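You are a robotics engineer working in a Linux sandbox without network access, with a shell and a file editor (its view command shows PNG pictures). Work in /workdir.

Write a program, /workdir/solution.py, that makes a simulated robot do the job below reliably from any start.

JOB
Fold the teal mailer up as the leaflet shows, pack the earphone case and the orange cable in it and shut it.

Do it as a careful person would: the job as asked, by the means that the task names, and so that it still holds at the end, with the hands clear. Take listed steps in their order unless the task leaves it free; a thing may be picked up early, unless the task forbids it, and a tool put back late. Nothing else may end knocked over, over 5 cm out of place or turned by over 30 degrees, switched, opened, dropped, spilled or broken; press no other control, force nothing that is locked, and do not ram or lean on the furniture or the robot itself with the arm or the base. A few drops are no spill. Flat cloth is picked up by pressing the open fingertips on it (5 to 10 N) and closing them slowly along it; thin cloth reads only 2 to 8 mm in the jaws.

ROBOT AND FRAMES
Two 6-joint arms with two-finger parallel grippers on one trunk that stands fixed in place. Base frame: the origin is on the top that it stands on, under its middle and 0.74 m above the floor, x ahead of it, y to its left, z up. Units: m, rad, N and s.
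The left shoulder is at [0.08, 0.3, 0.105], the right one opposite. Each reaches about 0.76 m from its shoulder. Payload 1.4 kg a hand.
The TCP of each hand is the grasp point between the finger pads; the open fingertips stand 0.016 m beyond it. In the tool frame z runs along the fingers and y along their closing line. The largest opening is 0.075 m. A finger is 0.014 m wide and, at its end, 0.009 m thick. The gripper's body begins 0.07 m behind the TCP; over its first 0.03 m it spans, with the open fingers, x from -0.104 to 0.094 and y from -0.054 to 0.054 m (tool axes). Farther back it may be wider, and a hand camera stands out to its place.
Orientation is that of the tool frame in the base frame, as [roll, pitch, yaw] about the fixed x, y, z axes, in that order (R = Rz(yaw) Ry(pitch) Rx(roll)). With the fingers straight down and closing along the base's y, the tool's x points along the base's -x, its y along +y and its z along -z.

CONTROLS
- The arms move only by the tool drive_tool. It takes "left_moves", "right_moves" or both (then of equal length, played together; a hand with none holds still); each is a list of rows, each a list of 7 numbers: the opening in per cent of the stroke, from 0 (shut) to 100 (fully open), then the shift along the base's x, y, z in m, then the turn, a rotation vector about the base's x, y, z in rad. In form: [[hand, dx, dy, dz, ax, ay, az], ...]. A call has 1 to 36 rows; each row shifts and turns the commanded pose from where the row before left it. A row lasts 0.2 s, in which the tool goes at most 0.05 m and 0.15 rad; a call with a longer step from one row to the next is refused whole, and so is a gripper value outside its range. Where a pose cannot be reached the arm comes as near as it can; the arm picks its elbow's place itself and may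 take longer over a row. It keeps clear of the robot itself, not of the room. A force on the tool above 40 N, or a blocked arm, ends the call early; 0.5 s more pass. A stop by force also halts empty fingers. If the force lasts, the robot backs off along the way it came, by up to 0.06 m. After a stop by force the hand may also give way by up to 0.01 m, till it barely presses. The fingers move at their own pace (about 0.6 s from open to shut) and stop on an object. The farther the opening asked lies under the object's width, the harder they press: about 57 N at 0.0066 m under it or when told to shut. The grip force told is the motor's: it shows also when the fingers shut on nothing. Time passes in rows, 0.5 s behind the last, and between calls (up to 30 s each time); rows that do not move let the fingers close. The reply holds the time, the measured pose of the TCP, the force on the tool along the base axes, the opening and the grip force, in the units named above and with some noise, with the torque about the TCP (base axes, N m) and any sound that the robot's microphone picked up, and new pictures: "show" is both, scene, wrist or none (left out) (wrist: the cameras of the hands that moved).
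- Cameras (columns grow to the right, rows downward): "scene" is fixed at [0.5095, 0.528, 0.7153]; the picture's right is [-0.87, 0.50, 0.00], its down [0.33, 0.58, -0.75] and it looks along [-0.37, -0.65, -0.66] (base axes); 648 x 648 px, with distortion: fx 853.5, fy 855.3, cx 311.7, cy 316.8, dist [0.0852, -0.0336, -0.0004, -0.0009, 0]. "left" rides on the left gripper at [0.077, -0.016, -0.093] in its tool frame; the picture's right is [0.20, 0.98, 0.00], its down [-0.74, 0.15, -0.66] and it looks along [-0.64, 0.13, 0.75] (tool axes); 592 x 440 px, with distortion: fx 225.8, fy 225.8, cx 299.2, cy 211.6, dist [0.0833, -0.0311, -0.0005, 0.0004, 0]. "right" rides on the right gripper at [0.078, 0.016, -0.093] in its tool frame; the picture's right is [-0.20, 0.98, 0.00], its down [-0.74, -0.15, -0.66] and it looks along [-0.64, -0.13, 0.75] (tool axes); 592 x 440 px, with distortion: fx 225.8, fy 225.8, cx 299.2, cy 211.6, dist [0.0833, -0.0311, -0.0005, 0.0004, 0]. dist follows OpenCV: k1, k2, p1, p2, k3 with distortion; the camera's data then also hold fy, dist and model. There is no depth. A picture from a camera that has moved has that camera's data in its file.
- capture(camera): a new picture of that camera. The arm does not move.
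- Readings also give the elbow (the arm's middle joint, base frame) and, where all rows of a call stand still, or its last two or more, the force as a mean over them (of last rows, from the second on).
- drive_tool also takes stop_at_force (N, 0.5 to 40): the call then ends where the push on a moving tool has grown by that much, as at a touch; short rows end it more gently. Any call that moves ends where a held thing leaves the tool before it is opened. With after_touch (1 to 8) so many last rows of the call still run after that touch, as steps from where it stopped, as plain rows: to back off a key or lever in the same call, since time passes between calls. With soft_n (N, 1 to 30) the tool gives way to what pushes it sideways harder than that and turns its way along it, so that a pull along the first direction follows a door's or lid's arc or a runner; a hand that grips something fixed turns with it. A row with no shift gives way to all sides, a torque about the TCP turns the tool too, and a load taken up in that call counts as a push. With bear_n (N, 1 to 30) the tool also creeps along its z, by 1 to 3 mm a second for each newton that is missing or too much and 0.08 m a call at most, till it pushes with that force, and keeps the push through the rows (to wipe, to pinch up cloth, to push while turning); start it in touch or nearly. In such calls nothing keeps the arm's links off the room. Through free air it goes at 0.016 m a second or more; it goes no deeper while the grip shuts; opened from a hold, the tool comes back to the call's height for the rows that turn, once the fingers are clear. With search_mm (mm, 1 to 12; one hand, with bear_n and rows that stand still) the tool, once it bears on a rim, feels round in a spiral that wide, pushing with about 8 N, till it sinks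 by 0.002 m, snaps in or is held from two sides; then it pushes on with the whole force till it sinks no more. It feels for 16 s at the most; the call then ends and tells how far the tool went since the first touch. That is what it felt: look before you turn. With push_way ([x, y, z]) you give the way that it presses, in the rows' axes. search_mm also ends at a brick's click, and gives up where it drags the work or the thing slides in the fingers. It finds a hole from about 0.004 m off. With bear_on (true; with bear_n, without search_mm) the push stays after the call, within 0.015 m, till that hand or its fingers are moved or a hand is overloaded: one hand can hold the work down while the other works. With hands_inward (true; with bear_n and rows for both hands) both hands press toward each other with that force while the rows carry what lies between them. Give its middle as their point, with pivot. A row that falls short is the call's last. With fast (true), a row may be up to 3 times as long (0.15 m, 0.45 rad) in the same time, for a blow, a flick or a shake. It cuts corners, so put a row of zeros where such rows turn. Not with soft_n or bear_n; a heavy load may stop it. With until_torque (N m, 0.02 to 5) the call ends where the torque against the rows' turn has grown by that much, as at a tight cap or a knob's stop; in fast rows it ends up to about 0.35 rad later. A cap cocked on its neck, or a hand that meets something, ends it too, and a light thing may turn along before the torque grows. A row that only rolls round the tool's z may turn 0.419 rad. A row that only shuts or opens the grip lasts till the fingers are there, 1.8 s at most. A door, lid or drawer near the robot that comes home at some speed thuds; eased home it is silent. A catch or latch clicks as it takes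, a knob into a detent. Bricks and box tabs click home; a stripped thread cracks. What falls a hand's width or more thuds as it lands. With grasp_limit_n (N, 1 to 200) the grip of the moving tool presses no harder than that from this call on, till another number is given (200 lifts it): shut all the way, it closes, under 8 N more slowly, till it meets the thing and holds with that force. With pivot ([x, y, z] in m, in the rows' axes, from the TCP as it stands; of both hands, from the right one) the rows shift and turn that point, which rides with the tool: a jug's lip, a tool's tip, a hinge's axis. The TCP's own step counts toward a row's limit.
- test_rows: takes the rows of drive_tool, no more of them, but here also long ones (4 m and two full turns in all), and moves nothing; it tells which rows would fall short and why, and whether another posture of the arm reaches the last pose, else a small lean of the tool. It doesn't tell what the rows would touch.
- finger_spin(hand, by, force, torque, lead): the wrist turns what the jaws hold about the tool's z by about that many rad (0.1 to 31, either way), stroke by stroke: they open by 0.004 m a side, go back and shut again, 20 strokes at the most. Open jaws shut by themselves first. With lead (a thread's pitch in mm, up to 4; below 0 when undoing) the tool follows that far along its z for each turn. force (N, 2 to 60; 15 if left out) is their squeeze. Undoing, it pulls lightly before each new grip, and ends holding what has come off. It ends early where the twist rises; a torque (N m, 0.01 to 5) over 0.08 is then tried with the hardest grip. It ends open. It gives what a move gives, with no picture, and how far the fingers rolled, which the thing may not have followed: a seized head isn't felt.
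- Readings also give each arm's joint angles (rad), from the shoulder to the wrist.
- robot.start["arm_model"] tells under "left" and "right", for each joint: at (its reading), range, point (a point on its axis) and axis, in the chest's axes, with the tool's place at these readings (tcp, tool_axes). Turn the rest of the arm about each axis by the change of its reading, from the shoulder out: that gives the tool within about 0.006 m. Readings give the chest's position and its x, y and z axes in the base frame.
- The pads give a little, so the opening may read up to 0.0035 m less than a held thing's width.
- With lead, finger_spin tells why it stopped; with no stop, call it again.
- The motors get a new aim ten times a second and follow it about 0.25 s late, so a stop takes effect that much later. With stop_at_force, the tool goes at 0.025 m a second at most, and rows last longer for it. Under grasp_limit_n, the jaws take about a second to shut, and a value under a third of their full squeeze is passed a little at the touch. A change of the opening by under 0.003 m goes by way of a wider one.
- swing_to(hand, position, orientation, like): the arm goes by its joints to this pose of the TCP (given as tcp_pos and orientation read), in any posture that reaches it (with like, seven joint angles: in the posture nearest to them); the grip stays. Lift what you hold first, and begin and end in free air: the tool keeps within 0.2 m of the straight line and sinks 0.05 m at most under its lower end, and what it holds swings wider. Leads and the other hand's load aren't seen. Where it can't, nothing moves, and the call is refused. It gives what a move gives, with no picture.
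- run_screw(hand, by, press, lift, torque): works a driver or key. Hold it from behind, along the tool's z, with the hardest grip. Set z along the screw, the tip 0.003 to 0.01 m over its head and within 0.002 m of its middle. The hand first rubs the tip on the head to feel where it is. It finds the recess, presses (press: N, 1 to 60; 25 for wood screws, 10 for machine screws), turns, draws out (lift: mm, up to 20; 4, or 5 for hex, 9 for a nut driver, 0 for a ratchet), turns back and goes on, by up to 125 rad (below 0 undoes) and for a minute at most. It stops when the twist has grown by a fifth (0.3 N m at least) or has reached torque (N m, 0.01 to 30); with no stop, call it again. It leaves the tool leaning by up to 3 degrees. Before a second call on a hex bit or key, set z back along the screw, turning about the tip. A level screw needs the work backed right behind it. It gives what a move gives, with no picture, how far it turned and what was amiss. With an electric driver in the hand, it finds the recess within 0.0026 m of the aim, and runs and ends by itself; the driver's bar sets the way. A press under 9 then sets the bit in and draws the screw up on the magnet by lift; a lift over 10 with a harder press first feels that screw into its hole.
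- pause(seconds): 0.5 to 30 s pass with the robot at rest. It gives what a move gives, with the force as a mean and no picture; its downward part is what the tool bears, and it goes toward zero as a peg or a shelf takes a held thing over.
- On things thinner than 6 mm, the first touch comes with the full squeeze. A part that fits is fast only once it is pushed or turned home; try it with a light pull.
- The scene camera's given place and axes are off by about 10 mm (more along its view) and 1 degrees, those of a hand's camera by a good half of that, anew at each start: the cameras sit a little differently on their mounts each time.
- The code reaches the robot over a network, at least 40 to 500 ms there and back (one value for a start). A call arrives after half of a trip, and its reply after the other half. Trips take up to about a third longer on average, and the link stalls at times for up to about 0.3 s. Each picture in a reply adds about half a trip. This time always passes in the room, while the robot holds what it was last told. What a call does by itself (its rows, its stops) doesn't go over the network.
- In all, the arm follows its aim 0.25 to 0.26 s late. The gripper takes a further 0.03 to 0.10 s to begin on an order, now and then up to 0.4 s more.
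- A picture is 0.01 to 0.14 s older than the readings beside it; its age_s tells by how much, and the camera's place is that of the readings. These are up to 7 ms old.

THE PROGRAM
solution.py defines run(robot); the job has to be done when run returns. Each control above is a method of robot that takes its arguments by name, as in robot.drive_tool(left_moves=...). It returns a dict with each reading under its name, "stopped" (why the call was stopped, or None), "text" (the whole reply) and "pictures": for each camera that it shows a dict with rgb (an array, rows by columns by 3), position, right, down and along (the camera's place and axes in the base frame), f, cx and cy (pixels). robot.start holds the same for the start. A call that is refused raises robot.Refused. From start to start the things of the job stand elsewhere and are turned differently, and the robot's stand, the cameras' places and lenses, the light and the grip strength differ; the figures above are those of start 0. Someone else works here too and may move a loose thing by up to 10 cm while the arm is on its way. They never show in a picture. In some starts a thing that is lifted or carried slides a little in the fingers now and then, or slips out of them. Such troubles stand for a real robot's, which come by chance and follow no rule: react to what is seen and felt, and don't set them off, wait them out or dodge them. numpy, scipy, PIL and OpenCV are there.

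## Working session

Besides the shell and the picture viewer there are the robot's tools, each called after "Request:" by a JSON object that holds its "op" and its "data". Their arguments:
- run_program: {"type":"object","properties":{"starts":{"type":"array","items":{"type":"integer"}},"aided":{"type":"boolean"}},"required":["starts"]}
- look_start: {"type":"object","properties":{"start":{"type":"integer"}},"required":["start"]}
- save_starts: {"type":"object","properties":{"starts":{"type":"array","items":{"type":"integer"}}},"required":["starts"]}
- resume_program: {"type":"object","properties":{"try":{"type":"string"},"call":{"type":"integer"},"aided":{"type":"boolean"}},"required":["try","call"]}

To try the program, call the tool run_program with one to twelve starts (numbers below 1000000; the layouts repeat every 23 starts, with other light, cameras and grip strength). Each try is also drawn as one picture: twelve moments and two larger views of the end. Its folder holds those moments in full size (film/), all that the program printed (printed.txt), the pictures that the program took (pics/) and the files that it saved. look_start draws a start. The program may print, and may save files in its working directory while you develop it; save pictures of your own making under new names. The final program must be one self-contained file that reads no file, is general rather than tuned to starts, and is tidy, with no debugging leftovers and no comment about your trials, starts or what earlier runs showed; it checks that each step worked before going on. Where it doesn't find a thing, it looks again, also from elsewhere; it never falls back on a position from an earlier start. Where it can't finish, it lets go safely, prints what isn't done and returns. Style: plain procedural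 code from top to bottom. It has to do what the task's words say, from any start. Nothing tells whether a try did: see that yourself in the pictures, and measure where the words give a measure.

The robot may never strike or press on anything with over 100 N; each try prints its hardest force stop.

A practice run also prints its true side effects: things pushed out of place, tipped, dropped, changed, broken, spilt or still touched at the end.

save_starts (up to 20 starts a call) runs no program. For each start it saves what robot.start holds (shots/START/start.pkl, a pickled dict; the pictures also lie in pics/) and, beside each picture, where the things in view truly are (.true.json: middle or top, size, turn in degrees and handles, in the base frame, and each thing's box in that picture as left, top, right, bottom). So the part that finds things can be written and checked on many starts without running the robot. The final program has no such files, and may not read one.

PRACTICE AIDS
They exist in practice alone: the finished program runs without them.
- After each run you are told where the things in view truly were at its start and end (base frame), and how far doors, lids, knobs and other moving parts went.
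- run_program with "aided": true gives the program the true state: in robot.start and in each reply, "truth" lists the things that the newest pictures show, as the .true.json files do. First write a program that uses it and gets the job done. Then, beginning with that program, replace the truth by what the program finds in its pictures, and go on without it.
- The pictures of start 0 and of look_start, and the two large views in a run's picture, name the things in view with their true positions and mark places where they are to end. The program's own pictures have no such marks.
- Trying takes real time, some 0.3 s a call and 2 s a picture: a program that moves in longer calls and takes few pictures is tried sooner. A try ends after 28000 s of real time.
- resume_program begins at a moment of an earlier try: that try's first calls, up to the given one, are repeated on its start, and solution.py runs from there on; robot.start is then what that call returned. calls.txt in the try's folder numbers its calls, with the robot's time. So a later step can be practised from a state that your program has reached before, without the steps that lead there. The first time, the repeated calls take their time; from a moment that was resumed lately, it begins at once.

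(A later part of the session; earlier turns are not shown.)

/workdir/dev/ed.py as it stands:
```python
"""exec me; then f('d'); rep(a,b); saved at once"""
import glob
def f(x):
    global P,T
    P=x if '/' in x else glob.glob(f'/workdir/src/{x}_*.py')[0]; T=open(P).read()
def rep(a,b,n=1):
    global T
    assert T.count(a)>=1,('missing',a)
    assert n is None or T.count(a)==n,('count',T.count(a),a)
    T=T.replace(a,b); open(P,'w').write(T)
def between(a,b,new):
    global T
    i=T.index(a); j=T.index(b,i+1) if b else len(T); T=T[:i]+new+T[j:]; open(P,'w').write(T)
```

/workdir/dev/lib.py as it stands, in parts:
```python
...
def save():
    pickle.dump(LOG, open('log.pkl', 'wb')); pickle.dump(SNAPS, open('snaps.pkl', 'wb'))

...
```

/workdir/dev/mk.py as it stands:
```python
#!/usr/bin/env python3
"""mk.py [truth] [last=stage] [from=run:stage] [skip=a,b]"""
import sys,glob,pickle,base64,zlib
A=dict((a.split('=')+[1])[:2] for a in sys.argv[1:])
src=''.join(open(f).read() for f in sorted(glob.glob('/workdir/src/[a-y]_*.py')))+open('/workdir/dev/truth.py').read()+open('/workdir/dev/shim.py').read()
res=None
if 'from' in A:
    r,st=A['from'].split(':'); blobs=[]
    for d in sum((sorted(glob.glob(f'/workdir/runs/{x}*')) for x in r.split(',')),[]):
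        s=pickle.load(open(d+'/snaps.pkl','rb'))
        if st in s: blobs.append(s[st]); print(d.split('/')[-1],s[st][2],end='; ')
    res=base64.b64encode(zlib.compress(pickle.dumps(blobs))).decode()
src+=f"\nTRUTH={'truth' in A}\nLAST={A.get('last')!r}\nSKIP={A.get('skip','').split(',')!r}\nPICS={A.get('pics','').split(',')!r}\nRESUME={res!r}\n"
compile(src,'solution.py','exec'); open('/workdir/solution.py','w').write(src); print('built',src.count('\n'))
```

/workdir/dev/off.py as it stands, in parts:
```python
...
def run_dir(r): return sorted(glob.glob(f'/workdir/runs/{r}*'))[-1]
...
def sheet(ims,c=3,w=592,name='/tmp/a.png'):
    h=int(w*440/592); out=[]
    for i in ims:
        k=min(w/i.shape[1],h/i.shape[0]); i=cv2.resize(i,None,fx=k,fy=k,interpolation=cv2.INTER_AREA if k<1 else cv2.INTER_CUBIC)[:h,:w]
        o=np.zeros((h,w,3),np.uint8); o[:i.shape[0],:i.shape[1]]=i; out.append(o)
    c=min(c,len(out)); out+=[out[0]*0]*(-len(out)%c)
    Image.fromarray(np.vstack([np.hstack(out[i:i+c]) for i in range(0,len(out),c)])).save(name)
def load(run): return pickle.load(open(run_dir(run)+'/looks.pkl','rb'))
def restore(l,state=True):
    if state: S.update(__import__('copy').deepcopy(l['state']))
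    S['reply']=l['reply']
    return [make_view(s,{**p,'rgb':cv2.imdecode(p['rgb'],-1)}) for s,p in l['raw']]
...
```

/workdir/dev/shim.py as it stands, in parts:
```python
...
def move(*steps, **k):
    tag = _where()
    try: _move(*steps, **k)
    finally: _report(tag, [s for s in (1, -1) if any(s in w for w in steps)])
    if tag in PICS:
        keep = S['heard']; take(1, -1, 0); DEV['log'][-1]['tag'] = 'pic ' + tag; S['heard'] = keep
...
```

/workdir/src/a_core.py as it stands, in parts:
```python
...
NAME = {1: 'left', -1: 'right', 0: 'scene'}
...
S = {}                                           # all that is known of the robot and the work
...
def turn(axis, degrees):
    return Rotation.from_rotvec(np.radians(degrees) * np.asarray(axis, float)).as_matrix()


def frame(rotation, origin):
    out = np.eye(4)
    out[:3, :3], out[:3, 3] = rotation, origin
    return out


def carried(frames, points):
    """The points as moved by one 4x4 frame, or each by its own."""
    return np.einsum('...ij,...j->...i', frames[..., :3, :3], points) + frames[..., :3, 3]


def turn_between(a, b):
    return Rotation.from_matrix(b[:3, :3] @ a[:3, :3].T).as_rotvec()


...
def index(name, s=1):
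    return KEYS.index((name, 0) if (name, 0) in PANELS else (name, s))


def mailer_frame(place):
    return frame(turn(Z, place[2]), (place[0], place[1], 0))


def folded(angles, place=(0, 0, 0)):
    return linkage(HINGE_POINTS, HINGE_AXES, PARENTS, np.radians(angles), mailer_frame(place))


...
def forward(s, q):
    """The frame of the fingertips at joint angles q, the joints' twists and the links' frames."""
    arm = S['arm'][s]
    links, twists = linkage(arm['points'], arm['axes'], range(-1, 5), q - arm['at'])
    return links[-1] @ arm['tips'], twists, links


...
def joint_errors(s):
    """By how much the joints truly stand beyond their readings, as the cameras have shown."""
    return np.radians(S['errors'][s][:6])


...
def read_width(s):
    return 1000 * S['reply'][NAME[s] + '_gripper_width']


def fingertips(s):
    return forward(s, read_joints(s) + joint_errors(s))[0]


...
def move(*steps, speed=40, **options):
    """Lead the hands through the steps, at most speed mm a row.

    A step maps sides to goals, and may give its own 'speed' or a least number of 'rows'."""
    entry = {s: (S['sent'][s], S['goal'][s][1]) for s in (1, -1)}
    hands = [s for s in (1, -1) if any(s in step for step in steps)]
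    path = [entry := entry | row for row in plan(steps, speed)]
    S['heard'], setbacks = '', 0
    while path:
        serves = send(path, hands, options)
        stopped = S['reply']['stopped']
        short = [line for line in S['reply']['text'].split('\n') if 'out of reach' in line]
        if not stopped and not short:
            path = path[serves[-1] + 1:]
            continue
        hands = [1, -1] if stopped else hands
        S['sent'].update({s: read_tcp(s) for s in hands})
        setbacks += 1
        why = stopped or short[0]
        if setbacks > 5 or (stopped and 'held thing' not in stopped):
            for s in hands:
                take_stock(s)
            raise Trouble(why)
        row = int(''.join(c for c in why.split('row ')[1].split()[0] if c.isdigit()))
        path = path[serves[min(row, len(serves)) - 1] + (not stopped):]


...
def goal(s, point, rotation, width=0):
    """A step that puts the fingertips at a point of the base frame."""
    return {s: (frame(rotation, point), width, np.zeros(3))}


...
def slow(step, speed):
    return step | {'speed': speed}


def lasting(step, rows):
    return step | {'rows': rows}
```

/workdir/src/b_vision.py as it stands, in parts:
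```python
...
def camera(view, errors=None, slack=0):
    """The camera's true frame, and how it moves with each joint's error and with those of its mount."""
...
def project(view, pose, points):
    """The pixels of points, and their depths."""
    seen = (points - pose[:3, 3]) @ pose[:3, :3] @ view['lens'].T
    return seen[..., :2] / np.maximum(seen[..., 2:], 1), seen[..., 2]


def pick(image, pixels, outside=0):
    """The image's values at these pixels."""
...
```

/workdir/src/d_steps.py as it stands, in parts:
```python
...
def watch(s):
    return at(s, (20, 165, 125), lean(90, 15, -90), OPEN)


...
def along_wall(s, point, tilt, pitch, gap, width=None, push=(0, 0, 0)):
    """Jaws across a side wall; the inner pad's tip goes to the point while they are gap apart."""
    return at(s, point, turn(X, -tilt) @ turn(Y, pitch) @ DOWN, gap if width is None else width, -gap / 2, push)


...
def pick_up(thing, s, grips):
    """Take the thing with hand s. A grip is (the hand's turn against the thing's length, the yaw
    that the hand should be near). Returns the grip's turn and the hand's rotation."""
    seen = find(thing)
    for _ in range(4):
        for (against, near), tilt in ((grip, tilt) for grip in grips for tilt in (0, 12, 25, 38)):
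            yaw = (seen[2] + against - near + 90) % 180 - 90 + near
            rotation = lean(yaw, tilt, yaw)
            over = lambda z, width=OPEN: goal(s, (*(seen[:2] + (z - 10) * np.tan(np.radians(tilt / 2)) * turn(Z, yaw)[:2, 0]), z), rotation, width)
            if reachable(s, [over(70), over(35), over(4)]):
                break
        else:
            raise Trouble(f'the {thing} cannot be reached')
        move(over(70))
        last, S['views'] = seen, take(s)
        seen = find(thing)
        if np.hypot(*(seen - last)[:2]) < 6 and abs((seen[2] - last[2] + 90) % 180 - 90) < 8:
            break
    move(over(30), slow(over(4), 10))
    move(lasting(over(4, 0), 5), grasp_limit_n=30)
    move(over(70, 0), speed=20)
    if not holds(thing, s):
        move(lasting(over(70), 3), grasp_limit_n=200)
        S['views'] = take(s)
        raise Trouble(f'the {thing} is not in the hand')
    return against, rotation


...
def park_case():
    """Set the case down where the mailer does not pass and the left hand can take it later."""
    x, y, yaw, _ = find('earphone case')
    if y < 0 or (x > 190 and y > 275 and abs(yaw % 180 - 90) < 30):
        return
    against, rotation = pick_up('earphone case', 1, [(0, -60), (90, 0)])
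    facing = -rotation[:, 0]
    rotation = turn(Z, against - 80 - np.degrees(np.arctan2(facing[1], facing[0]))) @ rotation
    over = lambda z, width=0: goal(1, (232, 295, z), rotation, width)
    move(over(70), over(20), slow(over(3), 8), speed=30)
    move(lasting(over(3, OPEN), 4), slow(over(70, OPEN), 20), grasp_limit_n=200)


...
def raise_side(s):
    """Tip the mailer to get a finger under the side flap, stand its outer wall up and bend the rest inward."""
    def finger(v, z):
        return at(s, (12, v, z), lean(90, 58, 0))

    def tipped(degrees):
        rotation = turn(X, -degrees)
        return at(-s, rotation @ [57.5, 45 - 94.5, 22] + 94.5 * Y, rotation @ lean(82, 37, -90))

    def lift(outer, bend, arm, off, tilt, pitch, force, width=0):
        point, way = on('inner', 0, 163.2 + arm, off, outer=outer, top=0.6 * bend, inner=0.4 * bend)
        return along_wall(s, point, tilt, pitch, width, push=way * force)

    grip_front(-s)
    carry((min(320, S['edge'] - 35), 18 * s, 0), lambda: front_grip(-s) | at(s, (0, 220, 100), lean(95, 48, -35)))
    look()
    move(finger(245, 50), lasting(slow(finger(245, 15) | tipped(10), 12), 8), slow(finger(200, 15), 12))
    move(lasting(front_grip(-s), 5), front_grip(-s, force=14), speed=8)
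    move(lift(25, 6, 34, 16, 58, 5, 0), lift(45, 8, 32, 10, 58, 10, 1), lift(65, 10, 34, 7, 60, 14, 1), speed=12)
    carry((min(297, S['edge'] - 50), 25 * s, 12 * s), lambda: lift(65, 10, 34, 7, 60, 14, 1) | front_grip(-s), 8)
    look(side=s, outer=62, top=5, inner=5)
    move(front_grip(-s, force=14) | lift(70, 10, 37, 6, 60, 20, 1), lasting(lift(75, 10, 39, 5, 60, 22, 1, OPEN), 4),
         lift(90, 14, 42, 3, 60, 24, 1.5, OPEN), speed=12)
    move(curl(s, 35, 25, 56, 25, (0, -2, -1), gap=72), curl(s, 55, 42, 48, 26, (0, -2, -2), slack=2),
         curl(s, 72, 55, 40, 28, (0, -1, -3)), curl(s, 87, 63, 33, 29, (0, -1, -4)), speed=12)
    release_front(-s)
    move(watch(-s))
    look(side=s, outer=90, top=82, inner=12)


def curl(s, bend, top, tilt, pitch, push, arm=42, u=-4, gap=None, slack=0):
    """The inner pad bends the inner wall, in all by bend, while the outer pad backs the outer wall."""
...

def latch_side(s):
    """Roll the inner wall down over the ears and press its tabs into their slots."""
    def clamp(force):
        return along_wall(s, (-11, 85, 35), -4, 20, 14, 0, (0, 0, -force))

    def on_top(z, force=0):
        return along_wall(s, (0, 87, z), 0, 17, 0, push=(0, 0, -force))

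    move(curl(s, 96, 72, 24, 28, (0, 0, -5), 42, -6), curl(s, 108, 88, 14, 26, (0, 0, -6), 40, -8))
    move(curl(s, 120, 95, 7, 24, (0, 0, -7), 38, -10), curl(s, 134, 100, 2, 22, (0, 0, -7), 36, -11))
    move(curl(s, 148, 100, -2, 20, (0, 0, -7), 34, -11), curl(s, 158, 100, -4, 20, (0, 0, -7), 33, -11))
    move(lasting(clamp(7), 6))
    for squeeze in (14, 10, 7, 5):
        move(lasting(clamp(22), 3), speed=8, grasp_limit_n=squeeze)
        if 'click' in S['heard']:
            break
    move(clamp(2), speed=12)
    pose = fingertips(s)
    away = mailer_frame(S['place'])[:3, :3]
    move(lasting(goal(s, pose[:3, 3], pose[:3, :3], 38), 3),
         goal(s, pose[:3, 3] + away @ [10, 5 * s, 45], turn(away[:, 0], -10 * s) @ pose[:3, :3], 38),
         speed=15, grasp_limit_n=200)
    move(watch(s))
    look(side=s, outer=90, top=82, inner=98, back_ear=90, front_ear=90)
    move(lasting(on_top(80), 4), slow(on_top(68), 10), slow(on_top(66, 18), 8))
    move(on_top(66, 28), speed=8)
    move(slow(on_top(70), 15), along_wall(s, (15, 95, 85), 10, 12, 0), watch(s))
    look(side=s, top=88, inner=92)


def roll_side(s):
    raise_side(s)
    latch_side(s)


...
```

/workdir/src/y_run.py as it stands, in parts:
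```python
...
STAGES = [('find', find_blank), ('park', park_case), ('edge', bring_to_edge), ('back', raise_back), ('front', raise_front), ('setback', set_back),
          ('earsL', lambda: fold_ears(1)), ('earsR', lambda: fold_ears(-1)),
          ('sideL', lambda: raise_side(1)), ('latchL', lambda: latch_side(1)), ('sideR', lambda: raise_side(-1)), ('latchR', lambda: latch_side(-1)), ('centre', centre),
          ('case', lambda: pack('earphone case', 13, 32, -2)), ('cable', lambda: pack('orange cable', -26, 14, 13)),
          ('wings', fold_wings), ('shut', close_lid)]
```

View /tmp/a.png

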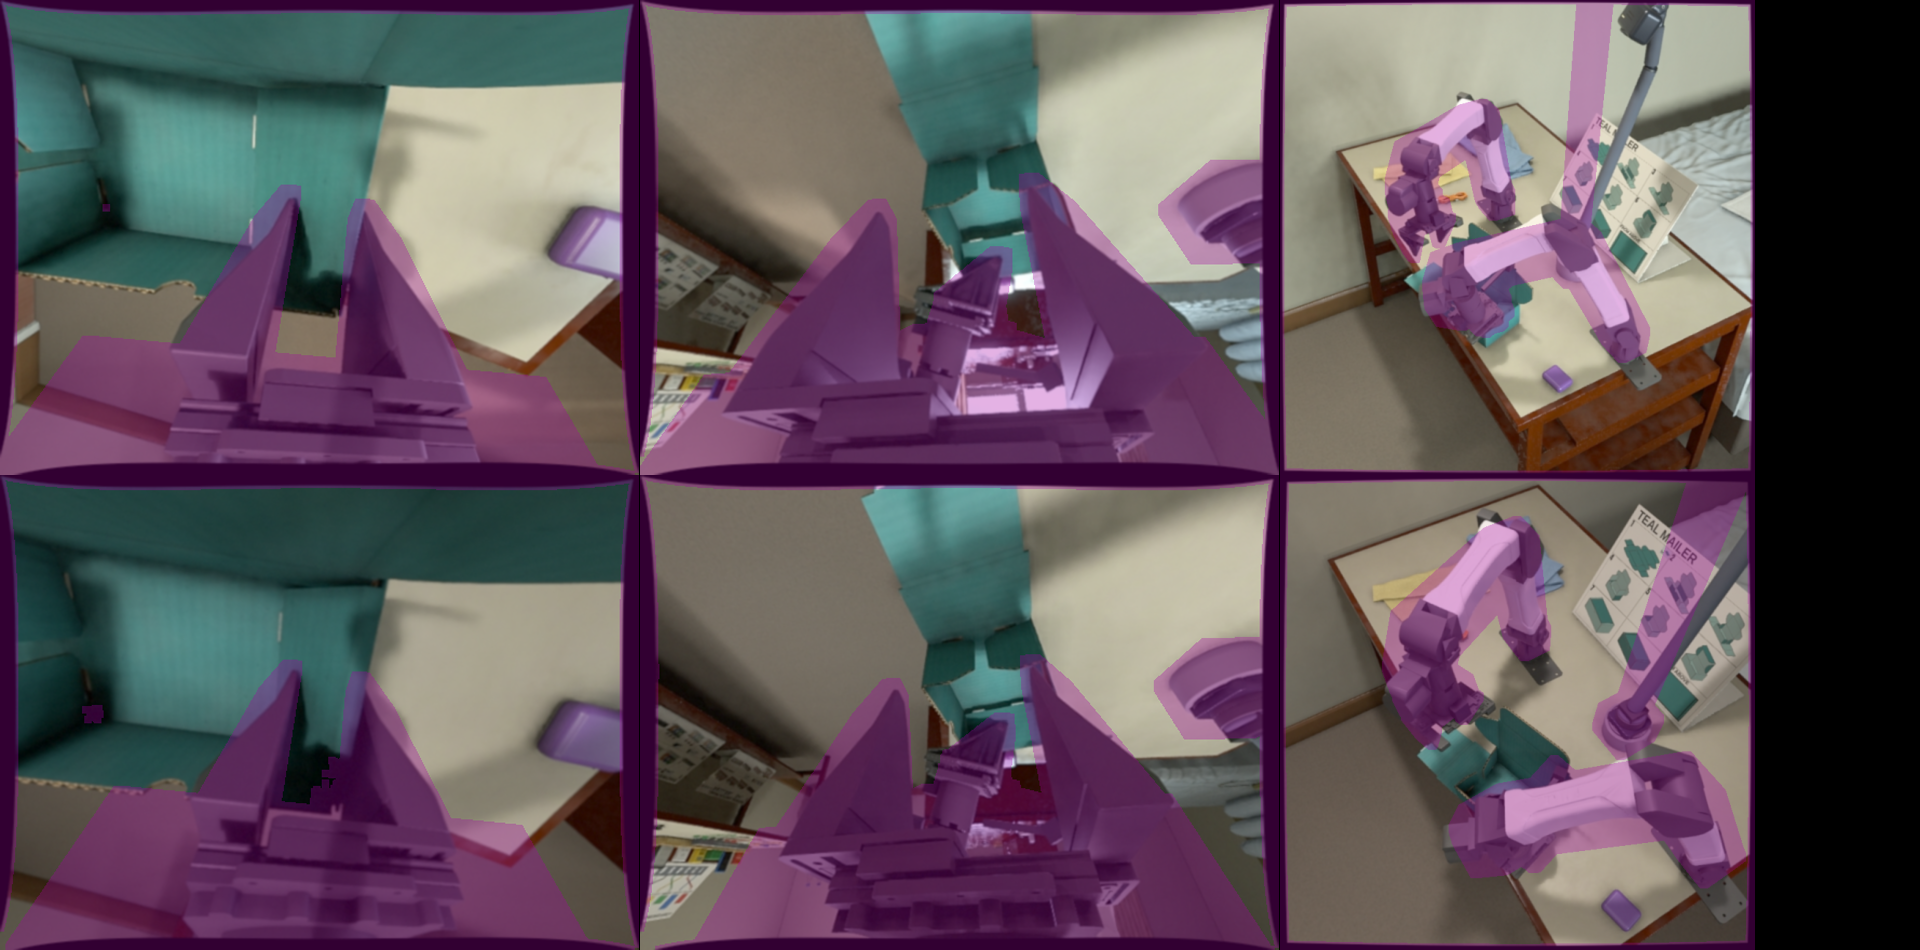

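```bash
cd /workdir; cat > /tmp/v.py <<'E'
exec(open('/workdir/dev/off.py').read())
ims=[]
for run,k in (('077_start9',0),('077_start3',0),('077_start16',1)):
  for tag in ('pic latch_side:9','pic latch_side:11'):
    L=[l for l in load(run) if l['tag']==tag][k]
    vs=restore(L)
    v=vs[1-k]; im=np.clip(np.dstack(v['rgb'])-6,0,255); im=(255*(im/255)**0.6).astype(np.uint8)
    ims.append(im[150:350,190:430])
sheet(ims,2,800)
E
python3 /tmp/v.py
```

```text
(no output)
```

View /tmp/a.png

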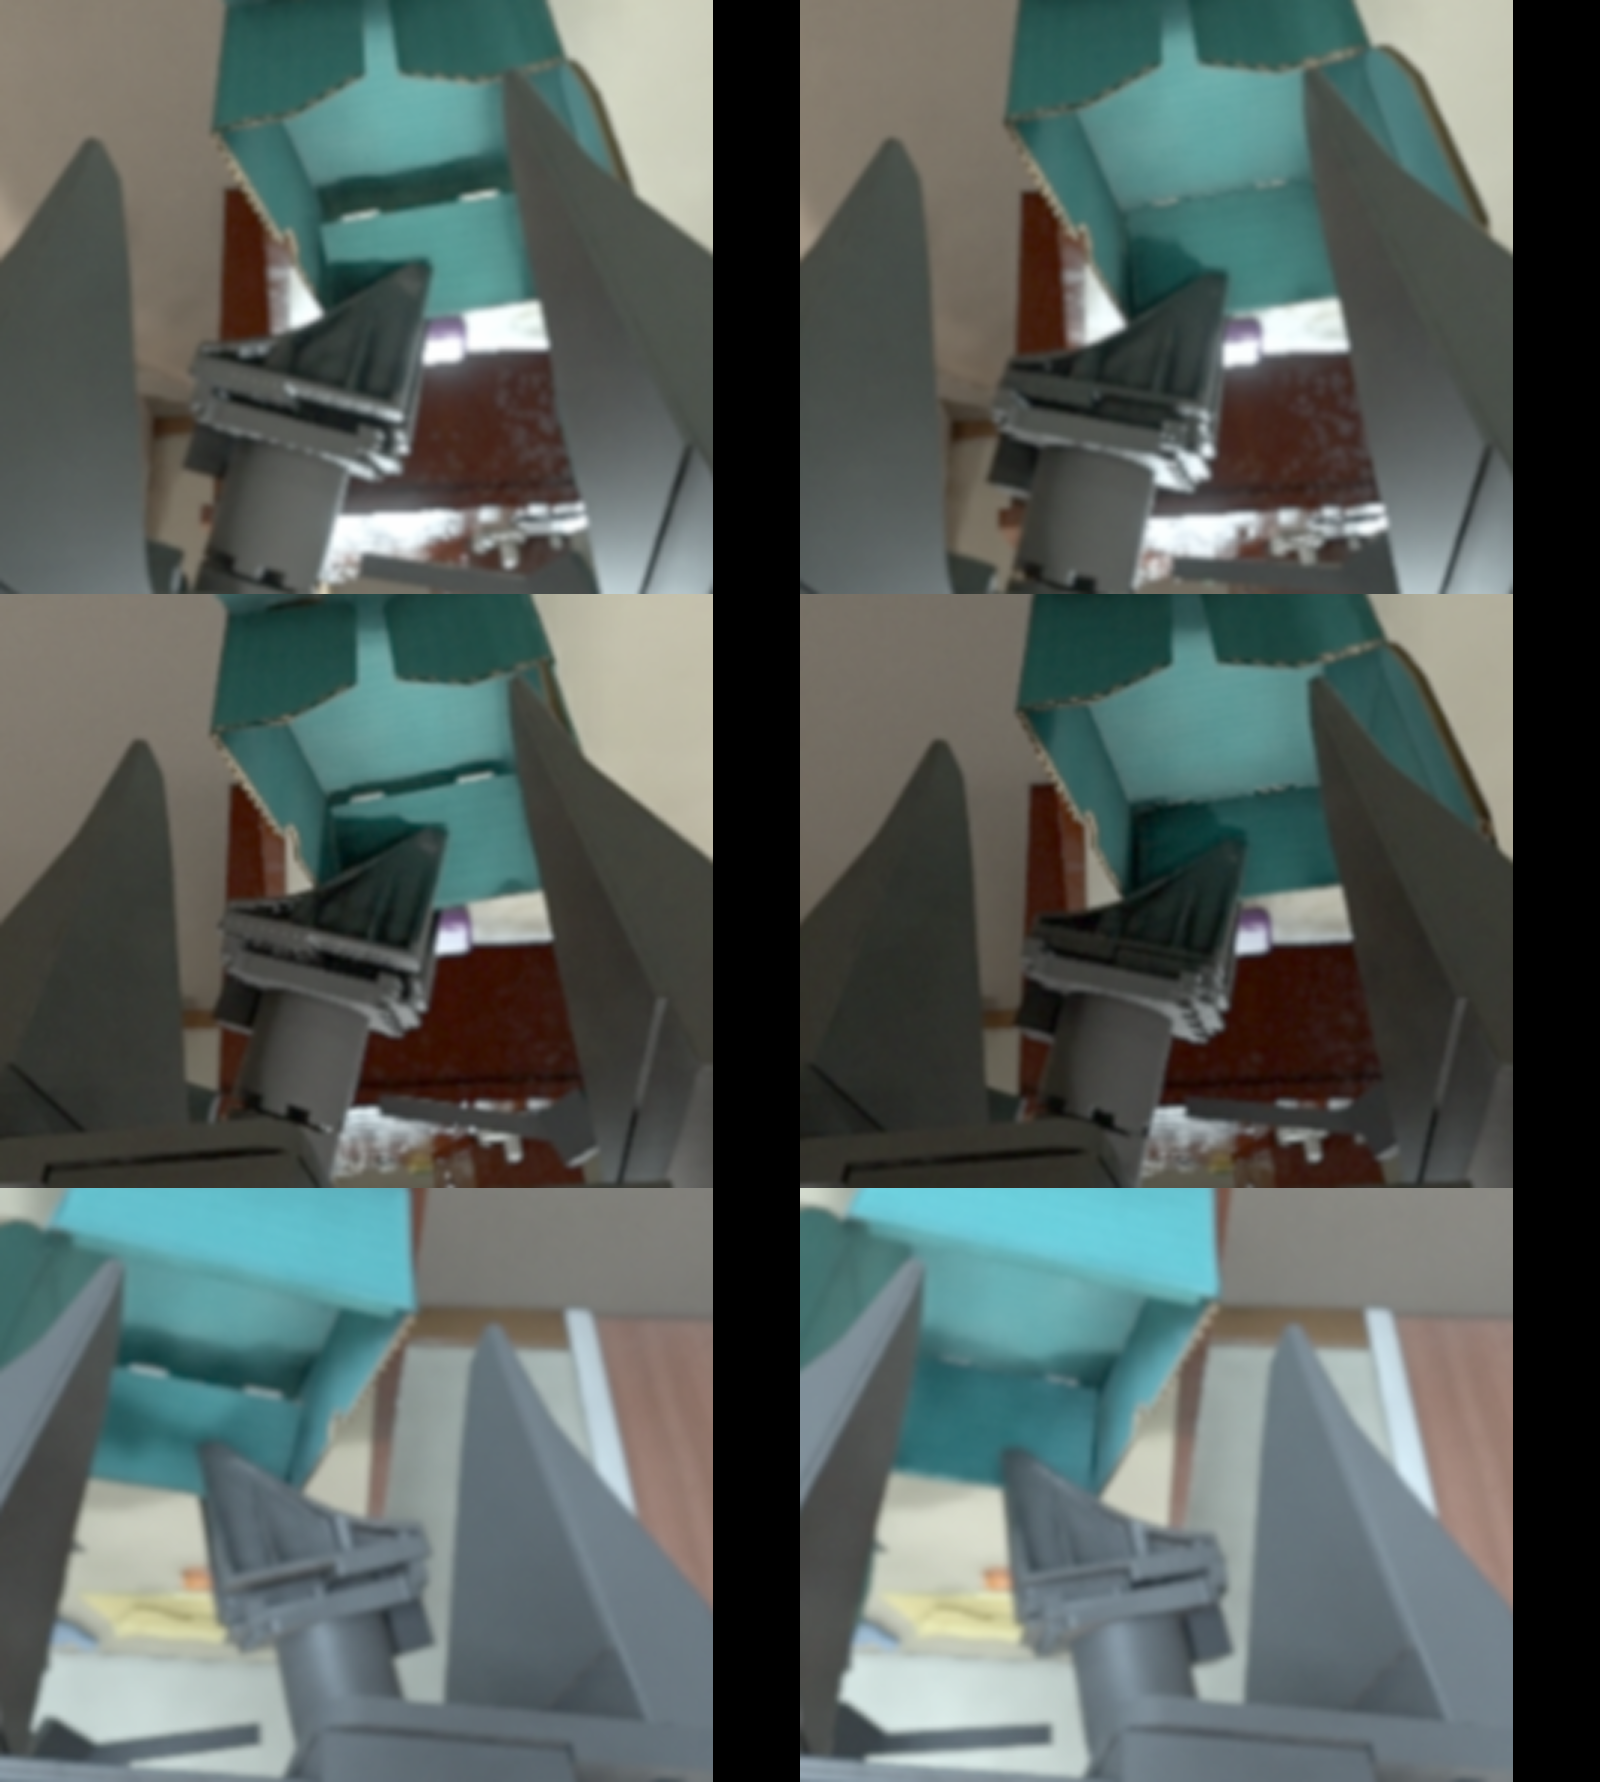

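```bash
cd /workdir; cat > /tmp/v.py <<'E'
exec(open('/workdir/dev/off.py').read())
ims=[]
for run,k in (('077_start9',0),('077_start3',0)):
  for tag in ('pic latch_side:9',):
    L=[l for l in load(run) if l['tag']==tag][k]
    vs=restore(L); s=1
    v=vs[1-k]
    tips=fingertips(s); w=read_width(s)
    # plane of inner finger: x,back
    g=np.moveaxis(np.mgrid[-130:20:0.2,-120:30:0.2],0,-1)
    P=np.dstack([g[...,1],np.full(g.shape[:2],-w/2-8),g[...,0]])
    px=project(v,camera(v)[0],carried(tips,P))[0]
    im=(255*(np.clip(np.dstack([pick(c,px) for c in v['rgb']])-6,0,255)/255)**0.5).astype(np.uint8).copy()
    for x in range(-120,30,20): cv2.line(im,(int((x+120)*5),0),(int((x+120)*5),750),(255,255,0),1); cv2.putText(im,str(x),(int((x+120)*5),740),0,0.5,(255,0,0))
    for z in range(-120,20,20): cv2.line(im,(0,int((z+130)*5)),(750,int((z+130)*5)),(255,255,0),1); cv2.putText(im,str(z),(0,int((z+130)*5)),0,0.5,(255,0,0))
    p,a,_=L['true']; fr=folded(np.nan_to_num(a),p)[0][index('front')]
    c=carried(np.linalg.inv(tips),carried(fr,np.array([118.7,70,3.]))); print(c)
    cv2.circle(im,(int((c[0]+120)*5),int((c[2]+130)*5)),6,(255,0,0),-1)
    ims.append(im)
Image.fromarray(np.hstack(ims)).save('/tmp/a.png')
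E
python3 /tmp/v.py
```

```text
[-45.3  -5.6 -36. ]
[-50.5  -7.8 -52.2]
```

View /tmp/a.png

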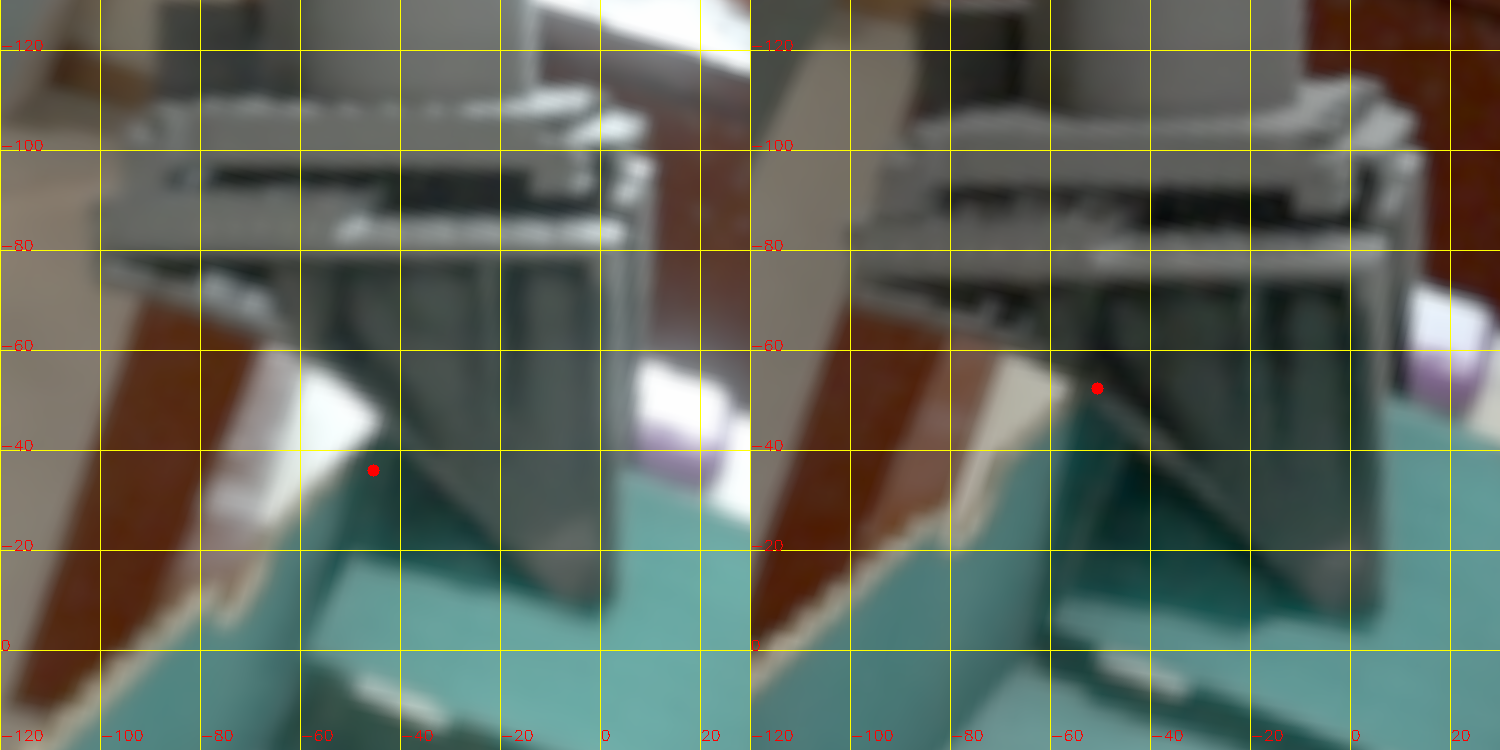

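```bash
cd /workdir; cat dev/dry.py; ls shots | head -50; grep -v '^ *$' runs/077_start16/printed.txt | awk '/== sideL/{p=1} /== latchL/{p=0} p' | cut -c1-200;  grep -v '^ *$' runs/077_start9/printed.txt | awk '/== sideL/{p=1} /== latchL/{p=0} p' | tail -5| cut -c1-200; cat runs/077_start16/calls.txt | sed -n 170,180p | cut -c1-300
```

```text
"""kinematic dry run of solution.py: python3 dev/dry.py START"""
import sys,json,os,pickle,numpy as np,importlib.util,io,contextlib
from scipy.spatial.transform import Rotation as Rot
sys.path.insert(0,'/workdir/dev')
spec=importlib.util.spec_from_file_location('sol','/workdir/solution.py'); sol=importlib.util.module_from_spec(spec); spec.loader.exec_module(sol)
s=sys.argv[1]
import geo
class Fake:
    Refused=ValueError
    def __init__(o):
        o.start=pickle.load(open(f'/workdir/shots/{s}/start.pkl','rb'))
        o.start['truth']=json.load(open(f'/workdir/shots/{s}/pics/000_scene.true.json'))['things']
        o.r={k:v for k,v in o.start.items() if k!='truth'}; o.p=None; o.n=0
    def init(o):
        if o.p is None:
            o.p={h:[np.array(x) for x in sol.S['cmd'][h]] for h in sol.HANDS}; o.q={h:sol.ik(h,*o.p[h])[0] for h in sol.HANDS}; o.g=dict(sol.S['grip'])
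    def out(o):
        o.init()
        for h in sol.HANDS:
            o.r[h+'_tcp_pos']=list(o.p[h][0]); o.r[h+'_orientation']=list(Rot.from_matrix(o.p[h][1]).as_euler('xyz')); q=o.q[h]; o.r[h+'_joint angles']=[q[0],q[1],0,*q[2:]]; o.r[h+'_gripper_width']=o.g[h]*0.00075
        return dict(o.r,text='')
    def drive_tool(o,left_moves=None,right_moves=None,**kw):
        o.init(); M={'left':left_moves,'right':right_moves}; worst={}; col=(9,''); near={}
        for i in range(len(left_moves or right_moves)):
            for h in M:
                if M[h]:
                    r=M[h][i]; o.g[h]=r[0]; o.p[h]=[o.p[h][0]+r[1:4],Rot.from_rotvec(r[4:]).as_matrix()@o.p[h][1]]
                    q,m=sol.ik(h,*o.p[h],o.q[h])
                    if m>-9: o.q[h]=q
                    for nm,d in geo.body_gap(h,o.q[h],o.g[h]).items():
                        if d<8 and d<near.get((h[0],nm,''),(99,))[0]: near[h[0],nm,'']=(d,i)
                    if sol.S.get('ang') is not None:
                        geo.S.update(c=sol.S['c'],a=sol.S['a'])
                        for d,a,l in geo.clear(h,(*o.p[h],o.g[h]),sol.S['ang'],q0=o.q[h],parts=True)[1]:
                            if d<(4 if l!='fing' else -0.5) and d<near.get((h[0],a,l),(99,))[0]: near[h[0],a,l]=(d,i)
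                    if m<worst.get(h,(0.04,))[0]: worst[h]=(m,i,np.round(q,2))
            if True:
                c=geo.pair_gap(o.q,o.g)
                if c[0]<col[0]: col=(*c,i)
        for h,w in worst.items(): print('DRY call',sol.S['n'],h,'margin %.2f row %d'%w[:2],w[2],file=sys.stderr)
        if near: print('DRY call',sol.S['n'],'near',' '.join('%s:%s/%s=%d@%d'%(*k,*v) for k,v in near.items()),file=sys.stderr)
        if col[0]<0.004: print('DRY call',sol.S['n'],'gap %.3f %s row %d'%col,file=sys.stderr)
        return o.out()
    def pause(o,**k): return o.out()
    def capture(o,camera): return {'stopped':None,'text':'','pictures':o.start['pictures']}
    def test_rows(o,**k): return {'text':'every row is in reach'}
os.chdir('/tmp'); sol.DRY=True
with contextlib.redirect_stdout(io.StringIO()): sol.run(Fake())
print('dry ok')
0
1
10
11
12
13
14
15
16
17
18
19
2
20
21
22
3
4
5
6
7
8
9
== sideL 142
[143] grip_front:1 r(57,-47,23) e(0,-2,1) w2 | 355,16,5  B=91
[144] carry:6 l(3,222,99) e(3,1,-1) w0 r(56,-45,25) e(7,1,3) w2 | 328,17,2 tilt1 
[148] LOOK raise_side:15 328,17,2 B=91 EBl=101 EBr=97 EFl=92 EFr=94 F=87 Wr=12
[149] raise_side:16 l(20,203,14) e(-2,2,-1) w0 r(59,-50,31) e(0,-1,1) w2 | 325,15,4 tilt10 Or=10
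[150] raise_side:17 r(57,-49,22) e(1,-2,0) w2 | 328,17,4 tilt1 Cl=7 Il=6 Ol=13 Or=1
[151] raise_side:18 l(7,141,93) e(3,2,-3) w0 | 328,17,4 tilt1 Ol=61
[152] carry:6 l(3,143,93) e(2,0,-2) w0 r(58,-45,24) e(3,-4,2) w2 | 300,21,13 tilt1 
[156] LOOK raise_side:20 300,21,13 B=90 Cl=6 EBl=101 EBr=97 EFl=92 EFr=94 F=86 Il=5 Ol=62 Wr=12
[157] raise_side:21 l(2,107,82) e(-1,1,1) w75 r(58,-48,22) e(0,-3,0) w2 | 299,20,14  Ol=90
[158] raise_side:23 l(2,73,49) e(4,2,-6) w59 | 299,20,14  Cl=82 EFl=94 Il=12
[159] release_front:1 r(41,-130,96) e(2,0,-4) w30 | 299,20,14  
[160] raise_side:26 r(21,-164,122) e(3,0,-3) w75 | 299,20,14  
[164] LOOK raise_side:27 299,20,14 B=90 Cl=83 EBl=101 EBr=97 EFl=93 EFr=94 F=85 Il=10 Ol=91 Wr=12
[155] raise_side:21 l(2,104,91) e(1,-2,10) w75 r(58,-47,18) e(-1,-2,-4) w2 | 296,23,13  Cl=9 Il=8 Ol=87
[156] raise_side:23 l(2,71,52) e(5,1,-3) w59 | 296,23,13  Cl=76 Il=12 Ol=91
[157] release_front:1 r(42,-128,96) e(1,2,-4) w30 | 296,23,13  
[158] raise_side:26 r(24,-164,123) e(3,1,-2) w75 | 296,23,13  Cl=77 Il=11
[162] LOOK raise_side:27 296,23,13 B=91 Cl=78 EBl=98 EBr=100 EFl=93 EFr=93 F=85 Il=10 Ol=91 Wr=9
170 351.3 s capture
171 352.9 s drive_tool
172 354.7 s drive_tool
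173 355.7 s pause
174 355.8 s capture
175 356.0 s capture
176 356.2 s capture
177 358.0 s drive_tool
178 359.6 s drive_tool
179 361.6 s drive_tool
180 364.8 s drive_tool
```

```bash
cd /workdir; cat > /tmp/e.py <<'E'
exec(open('/workdir/dev/ed.py').read())
f('d')
between('def latch_side','def roll_side','''def latch_side(s):
    """Roll the inner wall down over the ears and press its tabs into their slots."""
    def clamp(u, width, force):
        return along_wall(s, (u, 82, 31), -4, 20, 14, width, (0, 0, -force))

    def on_top(z, force=0):
        return along_wall(s, (0, 87, z), 0, 17, 0, push=(0, 0, -force))

    move(curl(s, 98, 72, 24, 27, (0, 0, -3), 42, -8), curl(s, 112, 88, 14, 25, (0, 0, -3), 40, -11))
    move(curl(s, 125, 95, 7, 23, (0, 0, -4), 38, -13), curl(s, 140, 100, 2, 21, (0, 0, -4), 37, -14))
    for u in (-14, -19, -23):
        move(curl(s, 152, 100, -2, 20, (0, 0, -4), 36, u), curl(s, 160, 100, -4, 20, (0, 0, -4), 35, u))
        move(*[clamp(u, width, 3) for width in (19, 15, 11, 7, 3.5, 0, 0, 0)])
        held = read_width(s)
        for ease in (-0.8, 0.2) if held < 11.5 else ():
            move(clamp(u, 0, 20), lasting(clamp(u, held + ease, 22), 4), speed=8)
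            if 'click' in S['heard']:
                break
        if 'click' in S['heard']:
            break
        move(clamp(u, 0, 3), speed=12)
    move(clamp(u, held, 2), speed=12)
    pose = fingertips(s)
    away = mailer_frame(S['place'])[:3, :3]
    move(lasting(goal(s, pose[:3, 3], pose[:3, :3], 38), 3),
         goal(s, pose[:3, 3] + away @ [16, 5 * s, 45], turn(away[:, 0], -10 * s) @ pose[:3, :3], 38), speed=15)
    move(watch(s))
    look(side=s, outer=90, top=82, inner=98, back_ear=90, front_ear=90)
    move(lasting(on_top(80), 4), slow(on_top(68), 10), slow(on_top(66, 16), 8))
    move(slow(on_top(70), 15), along_wall(s, (15, 95, 85), 10, 12, 0), watch(s))
    look(side=s, top=88, inner=92)


''')
rep("curl(s, 72, 55, 40, 28, (0, -1, -3)), curl(s, 87, 63, 33, 29, (0, -1, -4)), speed=12)","curl(s, 72, 55, 40, 28, (0, -1, -3)), curl(s, 87, 63, 33, 28, (0, -1, -3), u=-6), speed=12)")
f('a')
rep("""        setbacks += 1
        why = stopped or short[0]
        if setbacks > 5 or (stopped and 'held thing' not in stopped):""","""        why = stopped or short[0]
        setbacks += 3 if stopped and 'held thing' not in stopped else 1
        if setbacks > 5:""")
E
python3 /tmp/e.py; grep -h "STOP" runs/0[5-7]*/printed.txt | sed 's/[0-9]\+/N/g' | sort | uniq -c
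cat > dev/dry.py <<'E'
"""kinematic dry run of the stages from a snapshot: dry.py run stage [last]"""
exec(open('/workdir/dev/off.py').read())
snaps=pickle.load(open(run_dir(sys.argv[1])+'/snaps.pkl','rb')); L=load(sys.argv[1])
name,st,n,_,_=snaps[sys.argv[2]]; S.update(st)
l=[x for x in L if x['n']<=n][-1]
class Fake:
    def __init__(o): o.r=dict(l['reply'],text='',stopped=None,heard='click'); o.tcp={s:S['sent'][s].copy() for s in (1,-1)}; o.t=0
    def drive_tool(o,left_moves=None,right_moves=None,**k):
        for s,rows in ((1,left_moves),(-1,right_moves)):
            for r in rows or []:
                T=o.tcp[s]; o.tcp[s]=frame(Rotation.from_rotvec(r[4:]).as_matrix()@T[:3,:3],T[:3,3]+1000*np.array(r[1:4]))
            if rows:
                q=S['posture'][s]-joint_errors(s); o.r[NAME[s]+'_joint angles']=[q[0],q[1],0,*q[2:]]; o.r[NAME[s]+'_gripper_width']=max(rows[-1][0]*0.00075,0.009)+0.02*(rows[-1][0]==0 and 'grasp_limit_n' in k)
                o.r[NAME[s]+'_tcp_pos']=o.tcp[s][:3,3]/1000; o.r[NAME[s]+'_orientation']=Rotation.from_matrix(o.tcp[s][:3,:3]).as_euler('xyz')
                tips=forward(s,S['posture'][s])[0]; g=S['goal'][s][0]; e=np.linalg.norm(tips[:3,3]-g[:3,3]); a=np.degrees(np.linalg.norm(turn_between(tips,g)))
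                if e>1 or a>2: print('  short',NAME[s],sys._getframe(3).f_code.co_name,sys._getframe(3).f_lineno-sys._getframe(3).f_code.co_firstlineno,round(e),round(a),np.degrees(q).round())
        o.t+=0.2*len(left_moves or right_moves)+0.8
        return dict(o.r)
    def pause(o,seconds): o.t+=seconds; return dict(o.r)
    def capture(o,camera): return {'pictures':{NAME[s]:{**p,'rgb':cv2.imdecode(p['rgb'],-1)} for s,p in l['raw']}}
    def test_rows(o,**k): return {'text':'every row is in reach'}
S['robot']=Fake(); S['reply']=S['robot'].r; S['views']=[]
def look(*a,**k): return 1
def holds(*a): return True
def spot(t,v): return np.array({'earphone case':(232,295,100,.8),'orange cable':(200,-420,70,.8)}[t],float)
names=[x[0] for x in STAGES]
for name,stage in STAGES[names.index(sys.argv[2]):]:
    print('==',name,round(S['robot'].t)); stage()
print('ok',round(S['robot'].t))
E
python3 dev/dry.py 077_start16 sideL
```

```text
      1    STOP stopped in row N (left hand): the force on the tool passed its limit at N N (the readings are from after the 
      7    STOP stopped in row N (left hand): the held thing left the tool; the commanded pose is now the measured one
     15    STOP stopped in row N (right hand): the held thing left the tool; the commanded pose is now the measured one
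     46 STOPPED None
      1 STOPPED stopped in row N (left hand): the force on the tool passed its limit at N N (the readings are from after the stop); the commanded pose is now the measured one
      5 STOPPED stopped in row N (left hand): the held thing left the tool; the commanded pose is now the measured one
      2 STOPPED stopped in row N (right hand): the force on the tool passed its limit at N N (the readings are from after the stop); the commanded pose is now the measured one
      2 STOPPED stopped in row N (right hand): the held thing left the tool; the commanded pose is now the measured one
== sideL 0
== latchL 31
== sideR 58
== latchR 90
== centre 116
== case 128
== cable 148
== wings 169
== shut 205
ok 245
```

```bash
cd /workdir; python3 dev/mk.py truth
```

```text
built 1266
```

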